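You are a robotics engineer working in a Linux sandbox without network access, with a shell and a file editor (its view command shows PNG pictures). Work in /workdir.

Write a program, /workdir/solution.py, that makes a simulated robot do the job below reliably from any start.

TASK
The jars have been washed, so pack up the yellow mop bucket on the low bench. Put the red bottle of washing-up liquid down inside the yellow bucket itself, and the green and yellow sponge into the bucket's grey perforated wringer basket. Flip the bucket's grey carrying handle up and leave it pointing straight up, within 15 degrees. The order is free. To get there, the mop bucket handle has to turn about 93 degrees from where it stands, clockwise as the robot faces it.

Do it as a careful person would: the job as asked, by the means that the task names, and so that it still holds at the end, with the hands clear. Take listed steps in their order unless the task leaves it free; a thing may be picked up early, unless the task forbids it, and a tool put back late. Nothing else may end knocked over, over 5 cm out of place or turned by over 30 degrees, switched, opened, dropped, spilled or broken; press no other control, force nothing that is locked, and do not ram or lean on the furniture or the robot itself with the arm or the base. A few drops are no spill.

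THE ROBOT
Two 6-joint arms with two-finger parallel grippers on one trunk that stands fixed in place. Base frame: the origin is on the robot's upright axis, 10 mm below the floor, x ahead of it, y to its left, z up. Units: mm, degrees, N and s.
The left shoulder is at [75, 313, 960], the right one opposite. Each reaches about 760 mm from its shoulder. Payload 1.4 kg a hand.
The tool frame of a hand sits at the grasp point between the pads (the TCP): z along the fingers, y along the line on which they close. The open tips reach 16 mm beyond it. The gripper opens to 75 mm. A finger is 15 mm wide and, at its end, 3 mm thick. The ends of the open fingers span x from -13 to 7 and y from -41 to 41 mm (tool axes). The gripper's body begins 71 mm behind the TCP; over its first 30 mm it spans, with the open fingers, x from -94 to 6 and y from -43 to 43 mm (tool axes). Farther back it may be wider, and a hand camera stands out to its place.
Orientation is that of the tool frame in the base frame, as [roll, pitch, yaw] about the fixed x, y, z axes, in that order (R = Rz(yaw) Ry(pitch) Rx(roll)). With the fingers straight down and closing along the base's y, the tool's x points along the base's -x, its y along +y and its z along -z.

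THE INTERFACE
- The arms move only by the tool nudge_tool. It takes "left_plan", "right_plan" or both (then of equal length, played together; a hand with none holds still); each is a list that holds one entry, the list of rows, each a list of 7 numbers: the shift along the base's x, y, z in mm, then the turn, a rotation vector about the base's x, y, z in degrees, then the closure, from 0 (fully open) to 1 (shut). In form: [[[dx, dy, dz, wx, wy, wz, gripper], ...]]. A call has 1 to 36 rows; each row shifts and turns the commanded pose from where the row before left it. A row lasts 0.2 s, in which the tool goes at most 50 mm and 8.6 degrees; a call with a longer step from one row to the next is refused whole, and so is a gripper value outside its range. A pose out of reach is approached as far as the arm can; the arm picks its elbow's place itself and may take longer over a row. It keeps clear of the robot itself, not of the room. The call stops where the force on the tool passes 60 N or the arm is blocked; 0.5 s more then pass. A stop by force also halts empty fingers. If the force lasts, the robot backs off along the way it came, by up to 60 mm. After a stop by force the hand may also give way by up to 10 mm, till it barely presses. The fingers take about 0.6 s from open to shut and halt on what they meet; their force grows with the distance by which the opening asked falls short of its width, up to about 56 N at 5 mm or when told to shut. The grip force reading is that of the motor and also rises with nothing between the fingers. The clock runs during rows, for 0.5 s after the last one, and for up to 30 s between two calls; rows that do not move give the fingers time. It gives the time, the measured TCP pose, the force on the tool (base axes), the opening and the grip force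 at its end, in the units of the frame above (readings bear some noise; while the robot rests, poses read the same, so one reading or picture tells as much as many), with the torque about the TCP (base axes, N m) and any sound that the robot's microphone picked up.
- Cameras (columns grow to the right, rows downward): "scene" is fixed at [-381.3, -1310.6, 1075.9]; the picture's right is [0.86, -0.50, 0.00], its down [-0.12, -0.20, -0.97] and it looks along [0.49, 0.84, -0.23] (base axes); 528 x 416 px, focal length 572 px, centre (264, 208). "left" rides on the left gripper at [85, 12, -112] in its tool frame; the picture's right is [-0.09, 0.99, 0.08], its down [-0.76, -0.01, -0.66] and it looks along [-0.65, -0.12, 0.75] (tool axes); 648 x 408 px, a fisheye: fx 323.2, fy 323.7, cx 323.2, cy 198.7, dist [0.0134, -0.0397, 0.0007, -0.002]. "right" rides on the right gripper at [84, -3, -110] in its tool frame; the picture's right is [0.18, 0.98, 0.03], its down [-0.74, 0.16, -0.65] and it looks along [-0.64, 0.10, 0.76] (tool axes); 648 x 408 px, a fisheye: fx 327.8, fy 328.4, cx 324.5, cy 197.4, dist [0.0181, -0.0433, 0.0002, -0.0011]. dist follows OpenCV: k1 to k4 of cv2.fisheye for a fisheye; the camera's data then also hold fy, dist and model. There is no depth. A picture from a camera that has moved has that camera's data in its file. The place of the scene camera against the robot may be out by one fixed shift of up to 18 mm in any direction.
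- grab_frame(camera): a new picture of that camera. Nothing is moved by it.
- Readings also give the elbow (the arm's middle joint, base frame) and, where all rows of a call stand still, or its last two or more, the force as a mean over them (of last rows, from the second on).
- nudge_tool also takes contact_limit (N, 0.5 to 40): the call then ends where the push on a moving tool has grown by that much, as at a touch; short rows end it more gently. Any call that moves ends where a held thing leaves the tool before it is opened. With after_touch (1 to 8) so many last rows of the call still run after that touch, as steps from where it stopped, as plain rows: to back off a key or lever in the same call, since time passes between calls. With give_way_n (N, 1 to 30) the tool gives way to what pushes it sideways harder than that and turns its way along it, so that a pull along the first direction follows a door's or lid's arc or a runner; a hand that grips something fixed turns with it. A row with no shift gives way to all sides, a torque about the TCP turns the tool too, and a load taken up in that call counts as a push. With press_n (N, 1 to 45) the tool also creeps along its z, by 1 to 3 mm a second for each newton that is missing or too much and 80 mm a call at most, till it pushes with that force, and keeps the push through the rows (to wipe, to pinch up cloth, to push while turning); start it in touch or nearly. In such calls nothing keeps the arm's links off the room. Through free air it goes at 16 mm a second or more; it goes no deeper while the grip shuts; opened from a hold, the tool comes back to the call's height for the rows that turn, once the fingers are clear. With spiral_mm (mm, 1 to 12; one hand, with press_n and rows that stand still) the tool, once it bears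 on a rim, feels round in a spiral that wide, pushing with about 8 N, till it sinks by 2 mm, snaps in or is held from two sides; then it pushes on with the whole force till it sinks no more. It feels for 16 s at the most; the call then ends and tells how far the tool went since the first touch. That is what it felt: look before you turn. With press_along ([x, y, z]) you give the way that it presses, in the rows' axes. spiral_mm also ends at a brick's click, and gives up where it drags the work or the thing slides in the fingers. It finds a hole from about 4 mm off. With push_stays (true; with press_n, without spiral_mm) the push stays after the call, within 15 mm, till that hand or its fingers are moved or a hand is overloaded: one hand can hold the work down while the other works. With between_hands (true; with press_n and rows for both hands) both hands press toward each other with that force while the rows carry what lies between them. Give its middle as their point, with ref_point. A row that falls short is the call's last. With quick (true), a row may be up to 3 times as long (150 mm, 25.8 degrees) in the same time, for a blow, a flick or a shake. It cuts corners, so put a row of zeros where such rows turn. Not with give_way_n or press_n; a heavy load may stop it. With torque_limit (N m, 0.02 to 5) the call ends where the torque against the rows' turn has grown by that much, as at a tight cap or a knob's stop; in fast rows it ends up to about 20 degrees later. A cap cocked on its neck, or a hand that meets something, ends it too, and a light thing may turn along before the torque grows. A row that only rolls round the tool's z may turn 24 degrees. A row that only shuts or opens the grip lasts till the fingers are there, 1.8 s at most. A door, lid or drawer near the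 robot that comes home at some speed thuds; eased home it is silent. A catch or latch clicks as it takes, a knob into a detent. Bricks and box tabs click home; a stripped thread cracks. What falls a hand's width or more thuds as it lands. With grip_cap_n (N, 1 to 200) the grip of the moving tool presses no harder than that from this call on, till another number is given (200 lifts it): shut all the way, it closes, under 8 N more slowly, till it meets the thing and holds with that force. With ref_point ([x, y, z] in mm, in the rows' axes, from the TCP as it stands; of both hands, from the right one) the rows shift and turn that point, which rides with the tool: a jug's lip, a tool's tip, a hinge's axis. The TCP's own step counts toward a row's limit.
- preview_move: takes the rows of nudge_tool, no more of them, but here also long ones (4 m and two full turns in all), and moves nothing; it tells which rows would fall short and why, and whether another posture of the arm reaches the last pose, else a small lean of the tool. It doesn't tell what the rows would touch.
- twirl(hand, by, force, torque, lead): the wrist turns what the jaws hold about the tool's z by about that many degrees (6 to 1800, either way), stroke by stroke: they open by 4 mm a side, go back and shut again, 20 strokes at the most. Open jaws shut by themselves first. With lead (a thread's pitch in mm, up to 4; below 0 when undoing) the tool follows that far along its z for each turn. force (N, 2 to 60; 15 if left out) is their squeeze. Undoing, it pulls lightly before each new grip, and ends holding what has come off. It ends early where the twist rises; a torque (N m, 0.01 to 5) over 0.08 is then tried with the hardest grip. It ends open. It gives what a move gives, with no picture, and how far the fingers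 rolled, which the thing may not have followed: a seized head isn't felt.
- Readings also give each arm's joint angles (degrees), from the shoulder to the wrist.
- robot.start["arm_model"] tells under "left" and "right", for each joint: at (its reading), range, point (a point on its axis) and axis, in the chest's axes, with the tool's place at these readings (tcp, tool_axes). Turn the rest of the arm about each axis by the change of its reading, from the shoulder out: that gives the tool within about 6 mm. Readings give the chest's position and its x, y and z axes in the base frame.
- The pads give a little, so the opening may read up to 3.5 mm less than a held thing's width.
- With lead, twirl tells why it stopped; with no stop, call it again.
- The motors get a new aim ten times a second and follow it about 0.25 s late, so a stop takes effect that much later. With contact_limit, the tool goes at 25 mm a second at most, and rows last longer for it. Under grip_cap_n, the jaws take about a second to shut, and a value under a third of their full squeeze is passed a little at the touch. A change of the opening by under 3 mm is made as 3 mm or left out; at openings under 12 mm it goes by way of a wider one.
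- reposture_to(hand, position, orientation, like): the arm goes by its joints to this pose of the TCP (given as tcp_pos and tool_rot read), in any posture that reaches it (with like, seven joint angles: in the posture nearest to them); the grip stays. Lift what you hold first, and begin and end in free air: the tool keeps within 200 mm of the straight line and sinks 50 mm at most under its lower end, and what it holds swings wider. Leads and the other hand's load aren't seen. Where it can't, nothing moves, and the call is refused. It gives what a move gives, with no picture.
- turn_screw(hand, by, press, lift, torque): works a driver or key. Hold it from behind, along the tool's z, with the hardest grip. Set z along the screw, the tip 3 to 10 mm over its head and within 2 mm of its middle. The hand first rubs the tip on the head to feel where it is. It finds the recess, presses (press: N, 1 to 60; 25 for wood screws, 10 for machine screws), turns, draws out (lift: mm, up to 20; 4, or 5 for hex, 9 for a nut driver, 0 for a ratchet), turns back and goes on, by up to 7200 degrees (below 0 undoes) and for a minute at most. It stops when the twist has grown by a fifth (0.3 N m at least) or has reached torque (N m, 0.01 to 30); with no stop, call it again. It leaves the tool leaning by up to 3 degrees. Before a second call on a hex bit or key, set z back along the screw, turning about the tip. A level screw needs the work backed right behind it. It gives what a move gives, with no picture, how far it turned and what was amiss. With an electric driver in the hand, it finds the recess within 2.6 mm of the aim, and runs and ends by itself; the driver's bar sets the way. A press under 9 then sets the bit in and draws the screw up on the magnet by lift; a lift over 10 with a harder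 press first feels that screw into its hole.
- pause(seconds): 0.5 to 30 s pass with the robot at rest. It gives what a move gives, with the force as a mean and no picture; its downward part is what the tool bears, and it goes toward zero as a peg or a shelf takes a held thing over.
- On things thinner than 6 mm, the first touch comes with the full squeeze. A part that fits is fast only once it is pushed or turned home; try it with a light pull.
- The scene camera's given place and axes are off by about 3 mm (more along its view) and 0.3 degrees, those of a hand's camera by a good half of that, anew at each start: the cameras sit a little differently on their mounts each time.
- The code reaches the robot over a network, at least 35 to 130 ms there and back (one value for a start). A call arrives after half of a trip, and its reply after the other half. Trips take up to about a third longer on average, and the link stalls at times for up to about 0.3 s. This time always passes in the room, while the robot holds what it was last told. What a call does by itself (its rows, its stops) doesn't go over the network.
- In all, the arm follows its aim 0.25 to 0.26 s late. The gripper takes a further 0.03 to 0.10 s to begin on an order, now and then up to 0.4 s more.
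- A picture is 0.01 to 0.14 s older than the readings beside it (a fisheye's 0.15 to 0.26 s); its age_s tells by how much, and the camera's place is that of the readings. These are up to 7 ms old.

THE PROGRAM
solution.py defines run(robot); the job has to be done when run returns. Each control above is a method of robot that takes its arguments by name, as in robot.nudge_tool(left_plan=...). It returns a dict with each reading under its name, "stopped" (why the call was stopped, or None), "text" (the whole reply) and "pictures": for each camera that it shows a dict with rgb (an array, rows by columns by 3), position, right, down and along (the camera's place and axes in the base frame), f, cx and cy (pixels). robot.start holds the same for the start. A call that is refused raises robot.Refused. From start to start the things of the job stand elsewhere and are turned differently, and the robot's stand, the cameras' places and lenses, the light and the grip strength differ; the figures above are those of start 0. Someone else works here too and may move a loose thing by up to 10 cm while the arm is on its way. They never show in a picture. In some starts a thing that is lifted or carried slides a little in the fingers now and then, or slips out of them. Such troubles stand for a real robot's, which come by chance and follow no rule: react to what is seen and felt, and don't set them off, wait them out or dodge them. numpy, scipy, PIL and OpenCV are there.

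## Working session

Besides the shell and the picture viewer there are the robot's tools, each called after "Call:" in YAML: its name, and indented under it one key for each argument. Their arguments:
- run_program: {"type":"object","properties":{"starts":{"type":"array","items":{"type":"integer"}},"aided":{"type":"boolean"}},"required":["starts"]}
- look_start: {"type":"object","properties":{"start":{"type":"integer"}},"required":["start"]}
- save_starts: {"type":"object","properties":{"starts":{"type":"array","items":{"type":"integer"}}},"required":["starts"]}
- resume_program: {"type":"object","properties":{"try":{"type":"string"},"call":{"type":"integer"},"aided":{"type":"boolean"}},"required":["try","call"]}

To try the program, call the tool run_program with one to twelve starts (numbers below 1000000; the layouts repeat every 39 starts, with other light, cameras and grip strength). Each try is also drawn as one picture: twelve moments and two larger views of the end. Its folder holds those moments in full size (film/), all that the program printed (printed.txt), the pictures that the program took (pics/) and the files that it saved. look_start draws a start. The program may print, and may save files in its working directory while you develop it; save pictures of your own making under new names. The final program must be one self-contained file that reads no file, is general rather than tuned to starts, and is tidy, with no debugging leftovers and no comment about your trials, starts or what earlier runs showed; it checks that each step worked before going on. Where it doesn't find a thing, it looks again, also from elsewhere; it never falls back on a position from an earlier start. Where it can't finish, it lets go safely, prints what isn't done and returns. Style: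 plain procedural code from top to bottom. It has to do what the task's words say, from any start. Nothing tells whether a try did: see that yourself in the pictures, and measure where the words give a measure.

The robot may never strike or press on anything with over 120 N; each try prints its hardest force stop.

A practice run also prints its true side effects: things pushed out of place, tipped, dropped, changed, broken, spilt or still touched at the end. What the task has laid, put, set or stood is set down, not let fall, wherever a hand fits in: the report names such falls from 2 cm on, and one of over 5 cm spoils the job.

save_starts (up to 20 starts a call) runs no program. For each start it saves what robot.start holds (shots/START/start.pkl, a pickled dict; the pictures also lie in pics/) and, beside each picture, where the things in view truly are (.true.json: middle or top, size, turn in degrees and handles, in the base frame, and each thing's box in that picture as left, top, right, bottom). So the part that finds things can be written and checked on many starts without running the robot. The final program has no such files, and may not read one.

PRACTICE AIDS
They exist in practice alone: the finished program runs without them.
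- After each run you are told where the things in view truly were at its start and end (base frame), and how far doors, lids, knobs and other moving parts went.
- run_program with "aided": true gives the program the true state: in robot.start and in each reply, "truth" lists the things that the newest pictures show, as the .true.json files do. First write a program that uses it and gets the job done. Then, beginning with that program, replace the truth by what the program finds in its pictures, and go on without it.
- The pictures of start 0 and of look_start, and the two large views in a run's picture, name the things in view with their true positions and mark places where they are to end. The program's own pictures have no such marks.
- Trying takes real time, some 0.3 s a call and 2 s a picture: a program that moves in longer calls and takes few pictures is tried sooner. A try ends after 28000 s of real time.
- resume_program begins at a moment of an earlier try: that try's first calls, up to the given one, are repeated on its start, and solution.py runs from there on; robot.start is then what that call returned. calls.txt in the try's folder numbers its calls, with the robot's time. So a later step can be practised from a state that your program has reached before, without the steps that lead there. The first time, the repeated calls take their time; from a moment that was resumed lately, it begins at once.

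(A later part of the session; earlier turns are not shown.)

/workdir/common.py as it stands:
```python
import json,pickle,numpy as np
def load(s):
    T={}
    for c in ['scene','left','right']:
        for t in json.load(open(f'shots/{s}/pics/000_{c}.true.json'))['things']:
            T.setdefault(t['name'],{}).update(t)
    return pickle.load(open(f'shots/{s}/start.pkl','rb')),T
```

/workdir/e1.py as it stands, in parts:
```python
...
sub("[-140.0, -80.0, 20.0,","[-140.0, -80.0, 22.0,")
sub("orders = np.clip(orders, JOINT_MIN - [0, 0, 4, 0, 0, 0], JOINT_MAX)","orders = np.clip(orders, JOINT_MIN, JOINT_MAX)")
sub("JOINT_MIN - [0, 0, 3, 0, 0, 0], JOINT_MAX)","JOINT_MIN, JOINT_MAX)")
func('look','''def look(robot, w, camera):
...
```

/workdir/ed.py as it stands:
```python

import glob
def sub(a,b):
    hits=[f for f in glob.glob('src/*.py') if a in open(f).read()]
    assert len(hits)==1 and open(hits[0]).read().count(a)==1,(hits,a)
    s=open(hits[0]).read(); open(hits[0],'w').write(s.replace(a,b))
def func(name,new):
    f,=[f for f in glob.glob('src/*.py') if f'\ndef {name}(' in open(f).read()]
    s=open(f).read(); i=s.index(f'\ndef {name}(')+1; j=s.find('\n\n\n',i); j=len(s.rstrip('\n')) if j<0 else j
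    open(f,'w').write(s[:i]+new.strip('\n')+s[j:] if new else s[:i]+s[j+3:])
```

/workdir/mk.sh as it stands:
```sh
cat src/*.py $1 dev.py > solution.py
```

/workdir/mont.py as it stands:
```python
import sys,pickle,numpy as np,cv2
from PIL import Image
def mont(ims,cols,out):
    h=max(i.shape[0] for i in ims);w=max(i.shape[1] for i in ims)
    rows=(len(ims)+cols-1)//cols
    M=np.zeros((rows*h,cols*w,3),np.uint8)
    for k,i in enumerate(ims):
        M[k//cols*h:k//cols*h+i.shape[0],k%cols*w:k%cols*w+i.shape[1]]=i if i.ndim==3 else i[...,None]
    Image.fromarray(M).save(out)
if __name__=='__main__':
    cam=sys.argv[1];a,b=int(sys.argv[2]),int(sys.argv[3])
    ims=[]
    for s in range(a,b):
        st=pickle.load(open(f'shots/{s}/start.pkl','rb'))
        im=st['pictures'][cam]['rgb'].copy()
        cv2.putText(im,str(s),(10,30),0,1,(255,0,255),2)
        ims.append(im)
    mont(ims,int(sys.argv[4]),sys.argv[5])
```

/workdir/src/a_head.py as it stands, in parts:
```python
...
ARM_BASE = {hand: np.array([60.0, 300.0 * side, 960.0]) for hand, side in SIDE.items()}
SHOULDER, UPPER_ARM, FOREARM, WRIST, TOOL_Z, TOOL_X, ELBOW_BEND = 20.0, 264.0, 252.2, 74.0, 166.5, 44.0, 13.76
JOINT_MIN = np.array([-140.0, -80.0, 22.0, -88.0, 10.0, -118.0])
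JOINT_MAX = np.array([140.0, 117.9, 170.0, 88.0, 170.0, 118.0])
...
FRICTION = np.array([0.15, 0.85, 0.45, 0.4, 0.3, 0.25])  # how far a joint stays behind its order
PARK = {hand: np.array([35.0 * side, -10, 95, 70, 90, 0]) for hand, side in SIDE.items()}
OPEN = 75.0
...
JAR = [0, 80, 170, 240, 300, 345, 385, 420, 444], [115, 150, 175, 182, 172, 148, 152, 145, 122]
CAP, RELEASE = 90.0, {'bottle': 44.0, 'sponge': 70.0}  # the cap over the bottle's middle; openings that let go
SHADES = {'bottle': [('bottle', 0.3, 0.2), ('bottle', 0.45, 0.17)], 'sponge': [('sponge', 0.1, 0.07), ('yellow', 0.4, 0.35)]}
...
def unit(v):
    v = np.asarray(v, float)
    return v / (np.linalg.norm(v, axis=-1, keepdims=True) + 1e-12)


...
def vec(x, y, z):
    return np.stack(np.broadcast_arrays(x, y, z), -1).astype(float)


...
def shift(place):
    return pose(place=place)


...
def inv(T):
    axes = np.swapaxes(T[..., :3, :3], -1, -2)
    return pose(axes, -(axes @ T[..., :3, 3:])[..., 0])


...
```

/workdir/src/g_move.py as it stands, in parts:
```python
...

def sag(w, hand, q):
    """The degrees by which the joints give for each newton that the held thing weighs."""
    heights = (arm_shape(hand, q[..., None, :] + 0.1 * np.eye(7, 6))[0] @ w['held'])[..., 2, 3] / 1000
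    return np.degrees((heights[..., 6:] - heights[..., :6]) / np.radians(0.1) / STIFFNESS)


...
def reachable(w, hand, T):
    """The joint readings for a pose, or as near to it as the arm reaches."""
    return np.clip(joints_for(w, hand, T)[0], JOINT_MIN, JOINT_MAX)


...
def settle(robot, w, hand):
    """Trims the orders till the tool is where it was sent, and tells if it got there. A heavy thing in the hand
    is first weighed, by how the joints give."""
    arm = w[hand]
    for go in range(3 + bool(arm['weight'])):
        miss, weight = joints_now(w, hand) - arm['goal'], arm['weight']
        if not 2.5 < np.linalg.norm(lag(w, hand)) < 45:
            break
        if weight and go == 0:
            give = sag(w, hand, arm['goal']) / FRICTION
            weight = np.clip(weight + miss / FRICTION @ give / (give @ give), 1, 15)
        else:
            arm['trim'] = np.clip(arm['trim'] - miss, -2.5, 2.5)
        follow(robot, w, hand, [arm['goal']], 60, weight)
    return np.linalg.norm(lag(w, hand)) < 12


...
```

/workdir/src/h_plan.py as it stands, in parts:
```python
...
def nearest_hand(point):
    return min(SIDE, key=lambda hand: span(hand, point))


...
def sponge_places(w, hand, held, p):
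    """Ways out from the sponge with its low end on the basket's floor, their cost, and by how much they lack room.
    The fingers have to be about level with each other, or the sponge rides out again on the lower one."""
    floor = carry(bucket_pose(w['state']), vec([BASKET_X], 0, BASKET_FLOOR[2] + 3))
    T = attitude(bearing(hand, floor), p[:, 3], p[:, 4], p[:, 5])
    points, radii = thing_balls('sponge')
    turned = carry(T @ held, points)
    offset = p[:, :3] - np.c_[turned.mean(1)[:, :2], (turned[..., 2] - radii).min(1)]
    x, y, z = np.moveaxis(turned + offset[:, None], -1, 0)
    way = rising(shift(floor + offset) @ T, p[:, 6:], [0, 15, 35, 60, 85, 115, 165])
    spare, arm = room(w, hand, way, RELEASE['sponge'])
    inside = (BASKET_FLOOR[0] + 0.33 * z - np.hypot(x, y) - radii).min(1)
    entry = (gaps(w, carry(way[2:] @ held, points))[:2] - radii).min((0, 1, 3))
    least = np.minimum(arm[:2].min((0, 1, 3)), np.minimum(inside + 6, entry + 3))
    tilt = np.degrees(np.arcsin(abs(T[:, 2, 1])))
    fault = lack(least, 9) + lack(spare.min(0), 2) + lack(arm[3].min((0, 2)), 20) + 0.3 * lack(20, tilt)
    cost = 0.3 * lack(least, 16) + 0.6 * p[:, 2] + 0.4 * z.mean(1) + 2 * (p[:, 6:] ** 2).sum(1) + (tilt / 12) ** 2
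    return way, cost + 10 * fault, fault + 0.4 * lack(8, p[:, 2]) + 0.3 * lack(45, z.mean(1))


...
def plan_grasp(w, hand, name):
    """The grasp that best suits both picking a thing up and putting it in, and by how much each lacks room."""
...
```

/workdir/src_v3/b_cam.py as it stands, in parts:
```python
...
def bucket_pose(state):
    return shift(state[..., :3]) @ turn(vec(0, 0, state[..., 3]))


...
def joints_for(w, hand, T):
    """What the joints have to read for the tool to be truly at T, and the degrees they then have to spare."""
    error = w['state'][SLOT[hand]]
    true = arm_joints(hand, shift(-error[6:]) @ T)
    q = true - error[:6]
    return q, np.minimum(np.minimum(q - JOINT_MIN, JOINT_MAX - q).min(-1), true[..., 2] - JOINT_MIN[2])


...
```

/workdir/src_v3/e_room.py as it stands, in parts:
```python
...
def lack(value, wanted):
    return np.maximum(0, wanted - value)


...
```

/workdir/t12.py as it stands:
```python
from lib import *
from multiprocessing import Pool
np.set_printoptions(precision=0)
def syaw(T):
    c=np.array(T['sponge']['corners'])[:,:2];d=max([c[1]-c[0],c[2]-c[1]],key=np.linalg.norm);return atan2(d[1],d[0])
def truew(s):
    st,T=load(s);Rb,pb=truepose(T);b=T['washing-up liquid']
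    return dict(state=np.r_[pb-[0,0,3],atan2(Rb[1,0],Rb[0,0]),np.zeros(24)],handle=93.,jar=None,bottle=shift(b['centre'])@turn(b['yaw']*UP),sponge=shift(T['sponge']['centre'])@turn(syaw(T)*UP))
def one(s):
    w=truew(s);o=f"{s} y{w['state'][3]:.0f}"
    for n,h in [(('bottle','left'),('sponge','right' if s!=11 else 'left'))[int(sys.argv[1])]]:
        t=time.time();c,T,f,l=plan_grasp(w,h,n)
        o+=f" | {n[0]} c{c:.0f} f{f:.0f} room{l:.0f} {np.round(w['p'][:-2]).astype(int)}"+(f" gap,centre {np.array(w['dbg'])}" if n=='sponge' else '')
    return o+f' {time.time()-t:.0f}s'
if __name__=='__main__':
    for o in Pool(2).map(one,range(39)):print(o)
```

```bash
cd /workdir && cat src/e_room.py src/f_things.py; cat dev.py lib.py
```

```text
# ---------------------------------------------------------------- room to move

def box_gap(*beyond):
    """The signed distance to a box, from how far a point lies beyond it along each axis."""
    beyond = np.array(np.broadcast_arrays(*beyond))
    return np.sqrt((np.maximum(beyond, 0) ** 2).sum(0)) + np.minimum(beyond.max(0), 0)


def ellipse_gap(x, y, a, b):
    k = np.hypot(x / a, y / b) + 1e-9
    return k * (k - 1) / (np.hypot(x / a ** 2, y / b ** 2) + 1e-11)


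def bucket_gap(points):
    """The distance from points in the bucket's frame to the bucket with its basket."""
    x, y, z = np.moveaxis(points, -1, 0)
    wall = ellipse_gap(x, y, *WALL_TOP[:2]) + 0.075 * np.maximum(WALL_TOP[2] - z, 0)
    r = np.hypot(x - BASKET_X, y)
    up_basket = np.clip(0.31 * (r - 63) + 0.95 * (z - 156), 0, 139)
    return np.min([box_gap(abs(wall) - 2, z - 270), box_gap(abs(wall - 4) - 6, abs(z - 262) - 8),
                   np.hypot(r - 63 - 0.31 * up_basket, z - 156 - 0.95 * up_basket) - 2,
                   box_gap(r - 63, abs(z - 155) - 2), box_gap(abs(r - 108) - 4, abs(z - 287) - 4),
                   box_gap(abs(r - 118) - 13, np.minimum(abs(x - BASKET_X), abs(y) + 99 * (x < 0)) - 25, abs(z - 276) - 14),
                   box_gap(abs(abs(x) - 190) - 12, abs(y) - 16, abs(z - 250) - 20)], axis=0)


def handle_gap(points):
    """The distance from points in the handle's frame to the handle."""
    x, y, z = np.moveaxis(points, -1, 0)
    return box_gap(abs(ellipse_gap(x, y, *HANDLE[:2])) - HANDLE_BAR[0], y - 8, abs(z) - HANDLE_BAR[1])


def hand_balls(width):
    """The gripper as balls (x, y, z, radius) in the tool's frame. The first 12 are its fingertips."""
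    tip = [(4, 2, 13, 2), (-6, 2, 14, 2), (4, 3, 2, 3), (-13, 3, 1, 3), (3, 5, -10, 4), (-19, 4, -11, 4)]
    finger = [(1, 7, -24, 6), (-28, 5, -26, 5), (0, 10, -39, 8), (-42, 6, -42, 6), (-2, 12, -57, 10), (-25, 12, -58, 10),
              (-48, 11, -58, 10), (-68, 9, -58, 8), (-88, 6, -62, 6)]
    fingers = (np.array(tip + finger)[:, None] + [0, width / 2, 0, 0]) * [[1, 1, 1, 1], [1, -1, 1, 1]]
    body = [(x, y, -81, 12) for x in (-6, -27, -48, -69) for y in (-36, -12, 12, 36) if abs(y) > 12 or x in (-6, -69)]
    motor = [(-44, 0, z, 32) for z in (-112, -142, -172)]
    camera = [(x, 0, -128 + x / 12, 7) for x in (0, 20, 40, 60)] + [(88, 0, -118, 22)]
    return np.vstack([fingers.reshape(-1, 4), body, motor, camera])


def arm_balls(hand, q, width):
    """Centres, measured from the grasp point, and radii of balls that fill the gripper, the wrist and the forearm."""
    tool, (elbow, pitch, yaw, motor) = arm_shape(hand, q)
    balls = hand_balls(width)
    links = [motor, (yaw + pitch) / 2] + [pitch + s * (elbow - pitch) for s in (0, 0.15, 0.3, 0.5, 0.7)]
    centres = np.concatenate([carry(tool, balls[:, :3]), np.stack(links, -2)], -2)
    return centres - tool[..., None, :3, 3], np.r_[balls[:, 3], [38] * len(links)]


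def thing_balls(name):
    """Centres and radii of balls that fill a thing, about its middle."""
    if name == 'sponge':
        return vec(*np.meshgrid([-40, -14, 14, 40], [-25, 0, 25], [-10, 10])).reshape(-1, 3), np.full(24, 5)
    body = vec(*np.meshgrid([-14, 14], [0], [-92, -65, -38, -10, 18])).reshape(-1, 3)
    return np.vstack([body, vec(0, 0, [50, 75, 100])]), np.r_[[25] * 10, 25, 17, 15]


def gaps(w, points, angle=None, skip=None):
    """How far points are from the bucket, from its handle, from the bench, and from all else but the thing `skip`:
    the robot's trunk, the screens that hang over the back of the bench, the jar and the bottle."""
    local = carry(inv(bucket_pose(w['state'])), points)
    (x, y, z), height = np.moveaxis(points, -1, 0), local[..., 2]
    others = [box_gap(x - 175, abs(y) - 420, abs(z - 835) - 38), np.hypot(x, y) - 75,
              box_gap(590 - np.hypot(x, y), 750 - height)]
    if w['jar'] is not None:
        beside = np.hypot(x - w['jar'][0], y - w['jar'][1]) - np.interp(height, *JAR)
        others.append(box_gap(beside, height - JAR[0][-1]))
    if w['bottle'] is not None and skip != 'bottle':
        x, y, z = np.moveaxis(carry(inv(w['bottle']), points), -1, 0)
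        others.append(box_gap(np.hypot(x, y) - np.interp(z, [20, 80], [38, 15]), abs(z) - 113))
    on_handle = carry(inv(handle_frame(w['handle'] if angle is None else angle)), local)
    return np.array([bucket_gap(local), handle_gap(on_handle), height - 3, np.min(others, axis=0)])


def room(w, hand, T, width, angle=None, skip=None):
    """For poses of the tool: the degrees that the joints have to spare, and the gaps of each ball of the arm."""
    q, spare = joints_for(w, hand, T)
    points, radii = arm_balls(hand, q + w['state'][SLOT[hand][:6]], width)
    return spare, gaps(w, points + T[..., None, :3, 3], angle, skip) - radii


def lack(value, wanted):
    return np.maximum(0, wanted - value)


def optimise(cost, low, high, rounds=60, size=120):
    """Differential evolution within bounds. `cost` takes all candidates at once."""
    random = np.random.default_rng(0)
    crowd = random.uniform(low, high, (8 * size, len(low)))
    costs = cost(crowd)
    crowd, costs = crowd[np.argsort(costs)[:size]], np.sort(costs)[:size]
    for _ in range(rounds):
        leaders = crowd[random.choice(np.argsort(costs)[:size // 6], size)]
        step = leaders - crowd + random.permutation(crowd) - random.permutation(crowd)
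        trial = np.clip(crowd + random.uniform(0.3, 0.9, (size, 1)) * step * (random.random(crowd.shape) < 0.9), low, high)
        trial_costs = cost(trial)
        better = trial_costs < costs
        crowd[better], costs[better] = trial[better], trial_costs[better]
    return crowd[costs.argmin()], costs.min()


# ---------------------------------------------------------------- seeing the bottle, the sponge and the jar

def thing_solids(name):
    """A thing's convex parts about its middle, each with how much of it shows the thing's colour."""
    if name == 'sponge':
        corners = np.array([[45, 25], [40, 30]])[:, None] * [[1, 1], [1, -1], [-1, 1], [-1, -1]]
        return [(share, vec(corners[..., :1], corners[..., 1:], z).reshape(-1, 3))
                for share, z in ((0.5, [-14, 9]), (1.0, [9, 15]))]
    around = np.arange(0, 360, 22.5)
    boxy = 1 + 0.07 * sin(2 * around[:, None]) ** 2 * [1, 1, 0]
    rings = [ring(size, around) * (boxy if size[0] > size[1] else 1) - 112 * UP for size in BOTTLE]
    return [(share, np.vstack(rings[first:last])) for share, first, last in ((0.5, 0, 3), (0.9, 2, 6), (0.9, 5, 7), (0, 7, 10))]


def bucket_parts(w, view):
    """Which part of the bucket shows in each pixel of a view."""
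    return draw_bucket(view, inv(camera_pose(w['state'], view)) @ bucket_pose(w['state']), w['handle'])


def patches(w, view, name):
    """The pixels of the patches of a thing's colours that stand out from their surroundings, the clearest first."""
    clear, found = view['free'] * (cv2.dilate(bucket_parts(w, view), np.ones((5, 5))) == 0), []
    for key, least, step in SHADES[name]:
        _, labels, stats, _ = cv2.connectedComponentsWithStats((view[key] * clear > least).astype(np.uint8))
        for i in np.nonzero(stats[1:, 4] >= 40)[0] + 1:
            inside = (labels == i).astype(np.uint8)
            around = cv2.dilate(inside, np.ones((17, 17))) > cv2.dilate(inside, np.ones((9, 9)))
            contrast = np.median(view[key][inside > 0]) - np.median(view[key][around & (clear > 0)].tolist() or [1])
            found.append((contrast / step, np.argwhere(inside)[:, ::-1]))
    return [pixels for contrast, pixels in sorted(found, key=lambda entry: -entry[0]) if contrast > 1]


def fit_thing(w, view, name, patch, poses, low, high):
    """The pose, out of `poses(p)`, whose outline matches a patch best, and how well (1 is perfect)."""
    to_camera, solids = inv(camera_pose(w['state'], view)), thing_solids(name)
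    inside = np.zeros_like(view['free'])
    inside[patch[:, 1], patch[:, 0]] = 1
    bucket = cv2.dilate(bucket_parts(w, view), np.ones((5, 5))) > 0
    scale = 60 / np.ptp(patch, axis=0).max()
    offset = 70 - scale * patch.mean(0)
    colour, yellow, free, bucket, inside = (
        cv2.warpAffine(image.astype(np.float32), np.c_[scale * np.eye(2), offset], (140, 140))
        for image in (view[name], view['yellow'], view['free'], bucket, inside))
    level = max(np.percentile(colour[inside > 0.5], 70), 0.12)
    around = (cv2.dilate(inside, np.ones((31, 31))) - cv2.dilate(inside, np.ones((15, 15)))) > 0.5
    ground = np.clip(np.percentile(colour[around], 85), 0, 0.7 * level)
    paint = np.clip(4 * (colour - ground) / (level - ground) - 1.2, 0, 1)
    if name == 'sponge':
        paint = np.maximum(paint * (yellow * bucket < 0.5), np.clip(2 * yellow - 0.4, 0, 0.5) * (1 - bucket / 2))
    eye, middle = inv(to_camera)[:2, 3], poses(np.array([low, high], float))[:, :2, 3].mean(0)
    in_front = np.linalg.norm(middle - eye) < np.linalg.norm(w['state'][:2] - eye) - 40
    seen = ((free > 0.5) & ((bucket < 0.5) | (paint > 0.6) | in_front & (yellow > 0.5))).astype(np.uint8)
    paint = paint.astype(np.float32)

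    def drawings(p):
        parts = [carry(to_camera @ poses(p), points) for _, points in solids]
        corners = [np.round(16 * (scale * project(view, part) + offset)).astype(np.int32) for part in parts]
        for i, order in enumerate(np.argsort([-np.linalg.norm(part.mean(1), axis=1) for part in parts], axis=0).T):
            drawn = np.zeros_like(paint)
            for k in order:
                cv2.fillConvexPoly(drawn, cv2.convexHull(corners[k][i]), solids[k][0], 8, 4)
            yield drawn

    p, _ = optimise(lambda p: np.array([cv2.norm(drawn, paint, cv2.NORM_L2SQR, seen) for drawn in drawings(p)]),
                    low, high, 30, 12 * len(low))
    drawn = next(drawings(p[None]))
    zone = seen * (drawn + inside > 0)
    match = 1 - (zone * (drawn - paint) ** 2).sum() / ((zone * paint ** 2).sum() + 1)
    return poses(p[None])[0], match - lack((seen * drawn).sum() / (drawn.sum() + 1), 0.6)


def spot_thing(w, view, name):
    """The pose of a thing that rests on the bench, or None if the view does not show it."""
    eye, bench, best = camera_pose(w['state'], view), w['state'][2] + 3, (0.72, None)
    for patch in patches(w, view, name):
        rays = sight(view, patch) @ eye[:3, :3].T
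        ray = unit(rays.mean(0))
        for rank, (tipped, height, patch_height) in enumerate(RESTS[name]):
            distance = (bench + patch_height - eye[2, 3]) / min(ray[2], -1e-3)
            spot = (eye[:3, 3] + distance * ray)[:2]
            from_bucket = ellipse_gap(*(spot - w['state'][:2]) @ bucket_pose(w['state'])[:2, :2], *FOOT[:2])
            area = len(patch) * (distance / view['f']) ** 2
            if 300 < area < 16000 and 0 < from_bucket < 480 and np.hypot(spot[0], abs(spot[1]) - 300) < 780:
                resting = shift((bench + height) * UP) @ turn(tipped)
                T, match = fit_thing(w, view, name, patch, lambda p: shift(p * [1, 1, 0]) @ turn(p * UP) @ resting,
                                     [*spot - 60, -180], [*spot + 60, 180])
                best = max(best, (match - 0.05 * (rank > 0), T), key=lambda entry: entry[0])
        if best[1] is not None:
            break
    return best[1]


def refit_thing(w, view, name):
    """The shift by which a close view shows a thing to be off its believed place, or None if it is not near that.
    One view tells little about distance, so there is little slack along the line of sight."""
    eye, middle = camera_pose(w['state'], view), w[name][:3, 3]
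    covered = outline(view, [carry(inv(eye) @ w[name], points) for _, points in thing_solids(name)]) * view['free']
    if covered.sum() < 200:
        return np.zeros(3)
    line = unit(middle - eye[:3, 3])
    right = unit(np.cross(eye[:3, 1], line))
    axes, slack = np.array([right, np.cross(line, right), line]), np.array([32, 32, 6, 5])
    T, match = fit_thing(w, view, name, np.argwhere(covered)[:, ::-1], lambda p: (
        shift(middle + p[:, :3] @ axes) @ turn(p[:, 3:] * UP) @ shift(-middle) @ w[name]), -slack, slack)
    return T[:3, 3] - middle if match > 0.45 and np.linalg.norm(T[:3, 3] - middle) < 28 else None


def shows_packed(w, view, name):
    """Tells if the sponge's colours show inside the basket, or the bottle's or its cap's inside the bucket itself."""
    in_camera = inv(camera_pose(w['state'], view)) @ bucket_pose(w['state'])
    rim, x, part, size = (BASKET_RIM, BASKET_X, 5, 18) if name == 'sponge' else (WALL_TOP, 0, 2, 10)
    inside = outline(view, [carry(in_camera, ring(rim, np.arange(0, 360, 10), x))]) * (bucket_parts(w, view) == part)
    inside = cv2.erode(inside, np.ones((5, 5))) * view['free'] > 0
    if name == 'sponge':
        shows = (view['sponge'] > 0.08) | (view['yellow'] > 0.4)
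    else:
        red, light = (view[key] - np.median(view[key][inside].tolist() or [0]) for key in ('bottle', 'light'))
        shows = (red > 0.18) | (view['yellow'] < 0.4) & (light > 0)
    pixels = int(size * view['f'] / np.linalg.norm(carry(in_camera, vec([x], 0, 200)))) + 1
    disc = cv2.getStructuringElement(cv2.MORPH_ELLIPSE, (pixels, pixels))
    return bool(view['tracked'] and cv2.erode((shows & inside).astype(np.uint8), disc).any())


def spot_jar(w, views):
    """The middle of the big jar's foot, from its dark outline and its bright lid, or None if it is out of view."""
    grid = vec(*np.meshgrid(np.arange(200, 900, 8), np.arange(-850, 100, 8)), w['state'][2]).reshape(-1, 3)
    grid, score = grid[np.linalg.norm(grid - w['state'][:3], axis=1) > 330, None], 0
    z = np.linspace(0, 320, 14)
    r = np.interp(z, *JAR)
    radii, heights, dark = np.r_[r, r, [JAR[1][-1]] * 24], np.r_[z, z, [JAR[0][-1]] * 24], np.r_[[1] * 28, [-1] * 24]
    for view in views:
        eye = camera_pose(w['state'], view)
        x, y, height = np.moveaxis(eye[:3, 3] - grid, -1, 0)
        spread = np.degrees(np.arccos(np.clip((r + np.gradient(r, z) * (height - z)) / np.hypot(x, y), -1, 1)))
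        angles = atan2(y, x) + np.c_[spread, -spread, np.tile(np.arange(0, 360, 15), (len(grid), 1))]
        light = np.where(view['free'] > 0, view['light'], np.nan)
        inner, outer = (project(view, carry(inv(eye), grid + vec(size * cos(angles), size * sin(angles), heights)))
                        for size in (radii - 9, radii + 9))
        inner, outer = (sample(light, np.clip(pixels, 0, np.subtract(light.shape[::-1], 1)), 0) for pixels in (inner, outer))
        score = score + np.nansum(np.clip(dark * (outer - inner), -0.25, 0.25) - 0.06, axis=1)
    return grid[score.argmax(), 0] if score.max() > 0 else None


def spot_handle(w, views):
    """The angle from upright at which a smooth grey bar with two edges shows best, and how clearly."""
    angles, score = np.arange(-93, 93.1, 1.0), 0
    frames, line = bucket_pose(w['state']) @ handle_frame(angles), ring(HANDLE, np.linspace(195, 345, 61))
    along, up = unit(np.gradient(carry(frames, line), axis=1)), frames[:, None, :3, 2]
    for view in views:
        eye = camera_pose(w['state'], view)
        normal = unit(np.cross(along, carry(frames, line) - eye[:3, 3]))
        half = np.hypot(HANDLE_BAR[0] * (normal * np.cross(along, up)).sum(-1), HANDLE_BAR[1] * (normal * up).sum(-1))
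        middle, edge = (project(view, carry(inv(eye), carry(frames, line) + s * half[..., None] * normal)) for s in (0, 1))
        across, colours = edge - middle, np.log(cv2.GaussianBlur(view['rgb'].astype(np.float32), (0, 0), 0.8) + 10)
        inside, *beside = (np.stack([sample(channel, middle + s * (across + 3 * unit(across))) for channel in cv2.split(colours)], -1)
                           for s in (0, -1, 1))
        contrast = np.clip([np.linalg.norm(side - inside, axis=-1) for side in beside], 0, 0.4).mean(0)
        rough = np.clip(np.linalg.norm(np.gradient(inside, axis=1), axis=-1), 0, 0.2)
        merit = contrast - 0.12 - 2 * rough - 0.5 * np.clip(sample(view['yellow'], middle) - 0.4, 0, 1)
        score = score + (merit * sample(view['free'], middle, 0)).sum(1)
    return angles[score.argmax()], score.max()


# ================= DEV wrapper
import pickle as _pk, traceback as _tb, time as _time, copy as _copy, sys as _sys
class _Spy:
    def __init__(s, robot):
        s.r=robot; s.start=robot.start; s.Refused=robot.Refused; s.log=[]; s.calls=[]; s.last=dict(robot.start); s.truth={}; s.w=None
        s.note(robot.start)
        for c,p in robot.start['pictures'].items(): s.pic(c,p)
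    def note(s,r):
        for t in r.get('truth') or []: s.truth.setdefault(t['name'],{}).update(t)
    def pic(s,c,p):
        st=[f.name for f in _tb.extract_stack() if f.name not in('call','wrapped','pic','grab','look','run','attempt','<module>') and not f.name.startswith('_run')]
        s.log.append(dict(tag=f"c{len(s.calls)} {'/'.join(st[-2:])}",cam=c,pic=p,truth=_copy.deepcopy(s.truth),w=s.w and _copy.deepcopy({k:v for k,v in s.w.items() if k!='read'}),read={k:v for k,v in s.last.items() if k not in('pictures','truth','text')}))
    def __getattr__(s,name):
        def call(**kw):
            r=getattr(s.r,name)(**kw); s.last.update(r); s.note(r)
            s.calls.append((name,kw,{k:v for k,v in r.items() if k!='pictures'}))
            if name=='grab_frame': s.pic(kw['camera'],r['pictures'][kw['camera']])
            else:
                x=[l for l in r['text'].splitlines() if not l.startswith(('t:','left_','right_','chest','left joints allow','right joints allow','stops so far','stopped','hardest'))]
                if x: print('!',len(s.calls)-1,' / '.join(x))
            return r
        return call
def _tt(n):
    t=SPY.truth.get({'bottle':'washing-up liquid'}.get(n,n))
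    if not t: return np.zeros(3),0,0
    if n=='bottle': return np.array(t['centre']),t['yaw'],t['tilt']
    c=np.array(t['corners'])[:,:2];d=max([c[1]-c[0],c[2]-c[1]],key=np.linalg.norm)
    return np.array(t['centre']),atan2(d[1],d[0]),t['top_z']-t['centre'][2]
def _e(n,P):
    if P is None: return 'None'
    c,y,t=_tt(n); return f"{P[:3,3]-c} dyaw {(atan2(P[1,0],P[0,0])-y+90)%180-90:.0f} tilt {np.degrees(np.arccos(np.clip(P[2,2],-1,1))):.0f}/{t}"
def _B(w):
    hd=SPY.truth.get('mop bucket handle')
    return f"B {w['state'][:3]-hd['pivot']+246*UP} {hd['pivot'][:2]} {hd['now']}" if hd else f"B {w['state'][:4]}"
def _h(w,h): return f"{h[0]} lag {lag(w,h)} w {w['read'][h+'_width']} {w['read'][h+'_grasp_force']}"
def _P(*a): print(f"[{len(SPY.log)-1} c{len(SPY.calls)} t{SPY.last['t']:.0f}]",*a)
def _hook(name,after,before=None):
    f=globals()[name]
    def wrapped(*a,**k):
        if before: before(*a,**k)
        r=f(*a,**k)
        if after: after(r,*a,**k)
        return r
    globals()[name]=wrapped
_M={}
_hook('make_view',lambda r,w,*a:setattr(SPY,'w',w))
_hook('fit_thing',lambda r,*a:_M.update(m=round(r[1],2)))
_hook('optimise',lambda r,*a:_M.update(p=r[0],c=round(r[1],1)))
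_hook('spot_thing',lambda r,w,v,n:_P('spot',n,v['camera'],_e(n,r),_M.get('m'),_B(w)))
_hook('refit_thing',lambda r,w,v,n,*a:_P('refit',n,r,_M.get('m'),'was',_e(n,w[n]),_B(w)))
_hook('spot_jar',lambda r,*a:_P('jar',r,SPY.truth.get('jar lid',{}).get('centre')))
_hook('search_bucket',lambda r,w,v:print('SEARCH' if len(SPY.log)>3 else 'search',len(SPY.log)-1,r,w['state'][:4]-_M['s'],_B(w)),lambda w,v:_M.update(s=w['state'][:4].copy()))
_hook('plan_grasp',lambda r,w,h,n:_P('plan',n,h,np.round(r[1:],1),'q',joints_for(w,h,r[0])[0].round(),'held',(inv(r[0])@w[n])[:3,3].round()))
_hook('plan_place',lambda r,w,h,n:_P('place',round(r[1],1),_M['p'],_h(w,h),f"W {w[h]['weight']:.1f}",_e(n,tool_pose(w,h)@w['held'])))
_hook('plan_push',lambda r,w,h,s,d,*a:_P('push',h,carry(inv(bucket_pose(w['state'])),s[None])[0].round(),round(r[1]),_M['p'].round(1)))
_hook('plan_handle',lambda r,w,h:_P('plan_handle',h,round(r[0],1),r[1].round()))
_hook('spot_handle',lambda r,w,v:print('handle',np.round(r),_B(w)))
_hook('is_packed',lambda r,rb,w,n:_M.pop('ip') and _P('packed',n,r,carry(inv(bucket_pose(w['state'])),_tt(n)[0][None])[0],_tt(n)[2],_B(w)),lambda rb,w,n:_M.update(ip=n in w['carrier']))
_hook('slide_bucket',lambda r,rb,w,s:print('drawn',s,w['state'][:3]-w['home'],round(w['state'][3]),_B(w)))
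def _grip(r,rb,w,h,width,*a):
    fn=_sys._getframe(2).f_code.co_name
    if fn in('pick_up','set_down','stand_up'): rb.grab_frame(camera=h); _P('grip',fn,_h(w,h),_B(w))
_hook('set_grip',_grip)
_hook('settle',lambda r,rb,w,h:np.linalg.norm(lag(w,h))>5 and _P('  settle',_h(w,h),round(w[h]['weight'],1)))
def _sl(r,rb,w,h,*a):
    fn=_sys._getframe(2).f_code.co_name
    if fn!='slide': _P('  mv',fn,_h(w,h),_e(w['holding'][1],tool_pose(w,h)@w['held']) if w['holding'] else '',_B(w))
_hook('slide',_sl);_hook('follow',lambda r,rb,w,h,*a:_sys._getframe(2).f_code.co_name in('slide','travel','settle') or _P('  fl',_sys._getframe(2).f_code.co_name,_h(w,h),_B(w)))
_run=run
def run(robot):
    global SPY
    np.set_printoptions(precision=1,suppress=True,linewidth=200)
    SPY=_Spy(robot)
    import io,contextlib
    buf=io.StringIO()
    with contextlib.redirect_stdout(buf):
        try: _run(SPY)
        except Exception: print('CRASH',_tb.format_exc()[-900:].replace('\n','\nCRASH '))
    open('full.txt','w').write(buf.getvalue())
    print(*[l[:90] for l in buf.getvalue().splitlines() if l.startswith(('Mishap','CRASH','{','Not','Done','!'))][-12:],sep='\n')
    _pk.dump(SPY.log,open('log.pkl','wb')); _pk.dump(SPY.calls,open('calls.pkl','wb'))
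import pickle,glob,sys,time,os
from common import *
from mont import mont
SRC=''.join(open(f).read() for f in sorted(glob.glob('src/*.py')))
exec(SRC)
from vis0 import truepose
np.set_printoptions(precision=2,suppress=True,linewidth=220)
def replay(run,upto=99):
    L=pickle.load(open(run+'/log.pkl','rb'))[:upto]
    w=dict(read=L[0]['read'],mount={},state=np.r_[500,0,385,np.zeros(25)],cov=first_covariance(),handle=93.)
    V=[make_view(w,l['cam'],l['pic']) for l in L[:3]];search_bucket(w,V)
    for l in L[3:]:
        w['read']=l['read'];V.append(make_view(w,l['cam'],l['pic']));track_bucket(w,V[-1])
    return w,V,L
def gam(im):return (255*(im/255.)**0.7).astype(np.uint8)
_LOG={}
def getlog(run):
    if run not in _LOG: _LOG.clear(); _LOG[run]=pickle.load(open(f'runs/{run}/log.pkl','rb'))
    return _LOG[run]
def wv(l):
    w=dict(l['w'],read=l['read']); return w,make_view(w,l['cam'],l['pic'])
def tpose(l,n):
    t=l['truth'][{'bottle':'washing-up liquid'}.get(n,n)]
    if n=='bottle': return shift(t['centre'])@turn(t['yaw']*UP),t['tilt']
    c=np.array(t['corners'])[:,:2];d=max([c[1]-c[0],c[2]-c[1]],key=np.linalg.norm)
    return shift(t['centre'])@turn(atan2(d[1],d[0])*UP),t['top_z']-t['centre'][2]
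def crop(w,v,n,T,size=320,text='',img=None):
    C=inv(camera_pose(w['state'],v))@T
    P=[project(v,carry(C,p)) for _,p in thing_solids(n)]
    A=np.vstack(P);s=size*.7/np.ptp(A,axis=0).max();o=size/2-s*(A.max(0)+A.min(0))/2
    im=cv2.warpAffine(gam(v['rgb']) if img is None else img,np.c_[s*np.eye(2),o],(size,size))
    for p in P: cv2.polylines(im,[cv2.convexHull(np.round(16*(s*p+o)).astype(np.int32))],True,(0,255,255),1,16,4)
    cv2.putText(im,text,(4,size-6),0,.45,(255,0,255),1);return im
```

```bash
cd /workdir && cp -r src src_v4 && cat t30.py && cat t31.py && python - <<'E'
from ed import *
sub("JOINT_MIN = np.array([-140.0, -80.0, 22.0,","JOINT_MIN = np.array([-140.0, -80.0, 25.0,")
sub("PARK = {","FLEX = np.array([0, -0.49, 1, -0.51, 0, 0])  # bends a stretched arm's elbow and leaves its hand in place\nPARK = {")
sub("    orders = np.clip(orders, JOINT_MIN, JOINT_MAX)\n","    orders = within_limits(np.array(orders))\n")
sub("    return np.clip(joints_for(w, hand, T)[0], JOINT_MIN, JOINT_MAX)\n","    return within_limits(joints_for(w, hand, T)[0])\n")
sub("def sag(w, hand, q):",'''def within_limits(q):
    return np.clip(q + FLEX * np.clip(JOINT_MIN[2] - q[..., 2:3], 0, JOINT_MIN[2] - ELBOW_BEND), JOINT_MIN, JOINT_MAX)


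def sag(w, hand, q):''')
sub("""        else:
            arm['trim'] = np.clip(arm['trim'] - miss, -2.5, 2.5)
""","""        else:
            stretched = arm['goal'][2] < JOINT_MIN[2] + 8
            arm['trim'] = np.clip(arm['trim'] - miss + stretched * miss[2] * FLEX, -2.5, 2.5)
""")
E
```

```text
from t12 import *
import lib
M={};f=lib.optimise
def g(*a):
    r=f(*a);M.setdefault('l',[]).append(r);return r
lib.optimise=g
def one(s):
    w=truew(s);h=nearest_hand(w['sponge'][:3,3]);c=w['sponge'][:3,3]
    if s in(0,10,11,21,29): w['sponge']=shift(60*unit((ARM_BASE[h]-c)*[1,1,0]))@w['sponge']
    B=bucket_pose(w['state']);s0=w['state'].copy();o=f"{s} sp{span(h,c):.0f}"
    end = np.sign((ARM_BASE[h] - B[:3, 3]) @ B[:3, 0])
    for d in (0,30,50,70,90,110):
        w['state']=s0+np.r_[end*d*B[:3,0],np.zeros(25)];M.clear()
        T,f1,f2=plan_grasp(w,h,'sponge');p,c=min(M['l'],key=lambda e:e[1])
        o+=f"|{d}: {f1:.0f} {f2:.0f}"
        if f2<1:break
    return o+f" al{p[1]:.1f} {np.round(p[2:6]).astype(int)} gap{ellipse_gap(*(inv(bucket_pose(w['state']))@w['sponge'])[:2,3],*FOOT[:2]):.0f}"
if __name__=='__main__':
    for o in Pool(2).map(one,eval(sys.argv[1])):print(' '.join(o.split()))
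from lib import *
np.set_printoptions(precision=0)
for run in sorted(os.path.basename(p) for a in sys.argv[1:] for p in glob.glob('runs/'+a)):
    L=getlog(run)
    for i,l in enumerate(L):
        if 'set_down' in l['tag'] and l['read'][l['cam']+'_width']>60:
            z0=l['truth']['mop bucket handle']['pivot'][2]-246+157
            w,v=wv(l);T=tool_pose(w,l['cam']);j=min(k for k in range(i,len(L)) if 'inspect' in L[k]['tag'] or k==len(L)-1)
            A,B=tpose(l,'sponge')[0],tpose(L[j],'sponge')[0]
            print(run,f"tilt {np.degrees(np.arcsin(abs(T[2,1]))):.0f} tcp {T[2,3]-z0:.0f} bel {w['sponge'][2,3]-w['state'][2]-157:.0f}",round(A[2,3]-z0),(inv(T)@A)[:3,3],'skew',round(np.degrees(np.arcsin(T[:3,1]@A[:3,0]))),'then',(B-A)[:3,3],round((turn_between(A,B)[2]+90)%180-90))
```

```bash
cd /workdir && export OMP_NUM_THREADS=1 OPENBLAS_NUM_THREADS=1 && cat t12.py | head -30 && python t31.py '02*'
```

```text
from lib import *
from multiprocessing import Pool
np.set_printoptions(precision=0)
def syaw(T):
    c=np.array(T['sponge']['corners'])[:,:2];d=max([c[1]-c[0],c[2]-c[1]],key=np.linalg.norm);return atan2(d[1],d[0])
def truew(s):
    st,T=load(s);Rb,pb=truepose(T);b=T['washing-up liquid']
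    return dict(state=np.r_[pb-[0,0,3],atan2(Rb[1,0],Rb[0,0]),np.zeros(24)],handle=93.,jar=None,bottle=shift(b['centre'])@turn(b['yaw']*UP),sponge=shift(T['sponge']['centre'])@turn(syaw(T)*UP))
def one(s):
    w=truew(s);o=f"{s} y{w['state'][3]:.0f}"
    for n,h in [(('bottle','left'),('sponge','right' if s!=11 else 'left'))[int(sys.argv[1])]]:
        t=time.time();c,T,f,l=plan_grasp(w,h,n)
        o+=f" | {n[0]} c{c:.0f} f{f:.0f} room{l:.0f} {np.round(w['p'][:-2]).astype(int)}"+(f" gap,centre {np.array(w['dbg'])}" if n=='sponge' else '')
    return o+f' {time.time()-t:.0f}s'
if __name__=='__main__':
    for o in Pool(2).map(one,range(39)):print(o)
020_start0 tilt 10 tcp 39 bel 38 27 [-10.   4.  18.] skew -8 then [  4. -11. -11.] -10
020_start1 tilt 1 tcp 39 bel 32 16 [-27.   2.  21.] skew 7 then [-1.  0.  0.] -1
020_start12 tilt 2 tcp -142 bel -144 -141 [-25.  -1.  18.] skew 3 then [-5. -2.  0.] -7
020_start12 tilt 1 tcp 53 bel 43 33 [-21.  -0.  28.] skew 0 then [0. 0. 0.] 0
020_start2 tilt 0 tcp 74 bel 48 17 [31. -5. 51.] skew -1 then [0. 0. 0.] 0
020_start3 tilt 7 tcp 36 bel 32 17 [-27.   3.  23.] skew 3 then [0. 0. 0.] 0
020_start34 tilt 1 tcp 46 bel 36 31 [-8. -1. 21.] skew -4 then [0. 0. 0.] 0
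020_start4 tilt 0 tcp 44 bel 32 17 [-32.  -6.  24.] skew -1 then [0. 0. 0.] 0
020_start5 tilt 7 tcp 57 bel 44 16 [ 8. -5. 45.] skew -10 then [0. 0. 0.] 0
020_start6 tilt 3 tcp 82 bel 63 17 [ 42. -14.  49.] skew 28 then [0. 0. 0.] 0
020_start7 tilt 3 tcp 90 bel 56 16 [51.  3. 54.] skew 8 then [0. 0. 0.] 0
020_start8 tilt 1 tcp 47 bel 39 17 [-14.   2.  36.] skew 0 then [ 0. -4. -1.] -2
020_start9 tilt 10 tcp 48 bel 31 24 [-18.  -7.  33.] skew 1 then [ 2. -1. -3.] -1
021_start1 tilt 8 tcp 36 bel 35 16 [-23.   2.  24.] skew -8 then [ 3. -4.  0.] -20
021_start12 tilt 1 tcp 29 bel 25 16 [-35.  -1.  22.] skew -1 then [0. 0. 0.] 0
021_start7 tilt 3 tcp 87 bel 58 16 [49. -1. 52.] skew 5 then [0. 0. 0.] 0
021_start9 tilt 13 tcp 54 bel 36 33 [-13.  -4.  30.] skew -2 then [ 0. -9. -6.] -5
```

```bash
cd /workdir && export OMP_NUM_THREADS=1 OPENBLAS_NUM_THREADS=1 && python - <<'E'
from ed import *
sub("{'bottle': 44.0, 'sponge': 70.0}","{'bottle': 44.0, 'sponge': 74.0}")
sub("""    cost = 0.3 * lack(least, 16) + 0.6 * p[:, 2] + 0.4 * z.mean(1) + 2 * (p[:, 6:] ** 2).sum(1) + (tilt / 12) ** 2
    return way, cost + 10 * fault, fault + 0.4 * lack(8, p[:, 2]) + 0.3 * lack(45, z.mean(1))
""","""    drift = (vec(p[:, 6], p[:, 7], 1) * T[:, :3, 1]).sum(1)
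    cost = 0.3 * lack(least, 16) + 0.6 * p[:, 2] + 0.5 * z.mean(1) + 2 * (p[:, 6:] ** 2).sum(1) + (tilt / 12) ** 2
    return way, cost + 10 * fault + (drift / 0.12) ** 2, fault + 0.4 * lack(8, p[:, 2]) + 0.3 * lack(45, z.mean(1))
""")
E
cat > t38.py <<'E'
from t12 import *
import lib
M={};f=lib.optimise
def g(*a):
    r=f(*a);M.setdefault('l',[]).append(r);return r
lib.optimise=g
def one(s):
    w=truew(s);h=nearest_hand(w['sponge'][:3,3]);c=w['sponge'][:3,3]
    if s in(0,10,11,21,29): w['sponge']=shift(60*unit((ARM_BASE[h]-c)*[1,1,0]))@w['sponge']
    B=bucket_pose(w['state']);s0=w['state'].copy();o=f"{s}"
    end = np.sign((ARM_BASE[h] - B[:3, 3]) @ B[:3, 0])
    for d in (0,30,60,90):
        w['state']=s0+np.r_[end*d*B[:3,0],np.zeros(25)];M.clear()
        T,f1,f2=plan_grasp(w,h,'sponge');p,c=min(M['l'],key=lambda e:e[1])
        held=inv(T)@w['sponge'];way=sponge_places(w,h,held,p[None,6:])[0][:,0]
        zc=(way[0]@held)[2,3]-w['state'][2]-160
        o+=f"|{d}: f{f1+f2:.0f} z{zc:.0f} g{p[8]:.0f}"
        if f2<1 and zc<36:break
    return o+f" dr{vec(p[12],p[13],1)@way[0][:3,1]:.2f}"
if __name__=='__main__':
    for o in Pool(2).map(one,eval(sys.argv[1])):print(' '.join(o.split()))
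E
time python t38.py 'range(39)'
```

```text
0|0: f0 z45 g0|30: f0 z45 g0|60: f0 z33 g0 dr0.00
1|0: f0 z25 g0 dr-0.00
2|0: f6 z61 g12|30: f0 z45 g0|60: f0 z44 g0|90: f0 z44 g0 dr0.00
3|0: f0 z25 g4 dr0.04
4|0: f0 z25 g0 dr-0.01
5|0: f16 z74 g26|30: f3 z54 g9|60: f2 z52 g8|90: f2 z51 g7 dr-0.00
6|0: f31 z92 g42|30: f9 z63 g16|60: f1 z47 g1|90: f0 z44 g0 dr0.01
7|0: f0 z46 g0|30: f0 z46 g0|60: f0 z45 g0|90: f0 z31 g0 dr-0.01
8|0: f0 z29 g0 dr0.00
9|0: f15 z59 g34|30: f0 z40 g8|60: f0 z33 g0 dr0.01
10|0: f31 z43 g20|30: f27 z36 g8|60: f27 z31 g0 dr0.01
11|0: f6 z42 g0|30: f23 z53 g12|60: f27 z31 g0 dr0.01
12|0: f0 z28 g0 dr0.00
13|0: f4 z52 g13|30: f5 z47 g18|60: f1 z38 g9|90: f0 z30 g4 dr0.01
14|0: f0 z27 g0 dr-0.00
15|0: f0 z30 g0 dr-0.01
16|0: f0 z24 g0 dr0.01
17|0: f0 z45 g0|30: f0 z31 g0 dr0.01
18|0: f0 z25 g0 dr0.01
19|0: f4 z52 g11|30: f2 z46 g11|60: f1 z45 g9|90: f1 z38 g9 dr0.00
20|0: f5 z52 g14|30: f4 z50 g14|60: f0 z33 g0 dr0.00
21|0: f18 z68 g37|30: f15 z62 g34|60: f8 z53 g21|90: f0 z42 g9 dr-0.03
22|0: f21 z67 g16|30: f12 z70 g20|60: f1 z48 g0|90: f0 z45 g0 dr-0.01
23|0: f1 z48 g5|30: f0 z43 g5|60: f2 z33 g13|90: f0 z29 g9 dr0.03
24|0: f0 z26 g0 dr0.00
25|0: f0 z29 g5 dr0.01
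26|0: f0 z45 g0|30: f0 z45 g0|60: f0 z37 g4|90: f0 z37 g0 dr0.03
27|0: f0 z28 g0 dr-0.01
28|0: f0 z28 g0 dr-0.00
29|0: f0 z25 g0 dr-0.00
30|0: f0 z26 g0 dr0.01
31|0: f11 z60 g23|30: f9 z55 g22|60: f3 z47 g14|90: f0 z33 g0 dr-0.01
32|0: f3 z53 g10|30: f2 z50 g8|60: f4 z50 g15|90: f2 z47 g12 dr0.03
33|0: f6 z53 g16|30: f5 z50 g16|60: f4 z50 g15|90: f0 z34 g0 dr0.05
34|0: f16 z63 g34|30: f6 z50 g20|60: f0 z39 g6|90: f0 z32 g0 dr0.00
35|0: f0 z46 g0|30: f0 z44 g0|60: f3 z50 g12|90: f0 z45 g8 dr-0.03
36|0: f0 z27 g0 dr0.01
37|0: f0 z45 g0|30: f0 z45 g1|60: f0 z45 g0|90: f0 z44 g0 dr0.02
38|0: f11 z60 g23|30: f7 z53 g20|60: f0 z38 g6|90: f0 z30 g0 dr-0.00
real	8m30.569s
user	13m27.662s
sys	0m10.269s
```

```bash
cd /workdir && sh mk.sh && python -c "import solution"
```

```text
(no output)
```

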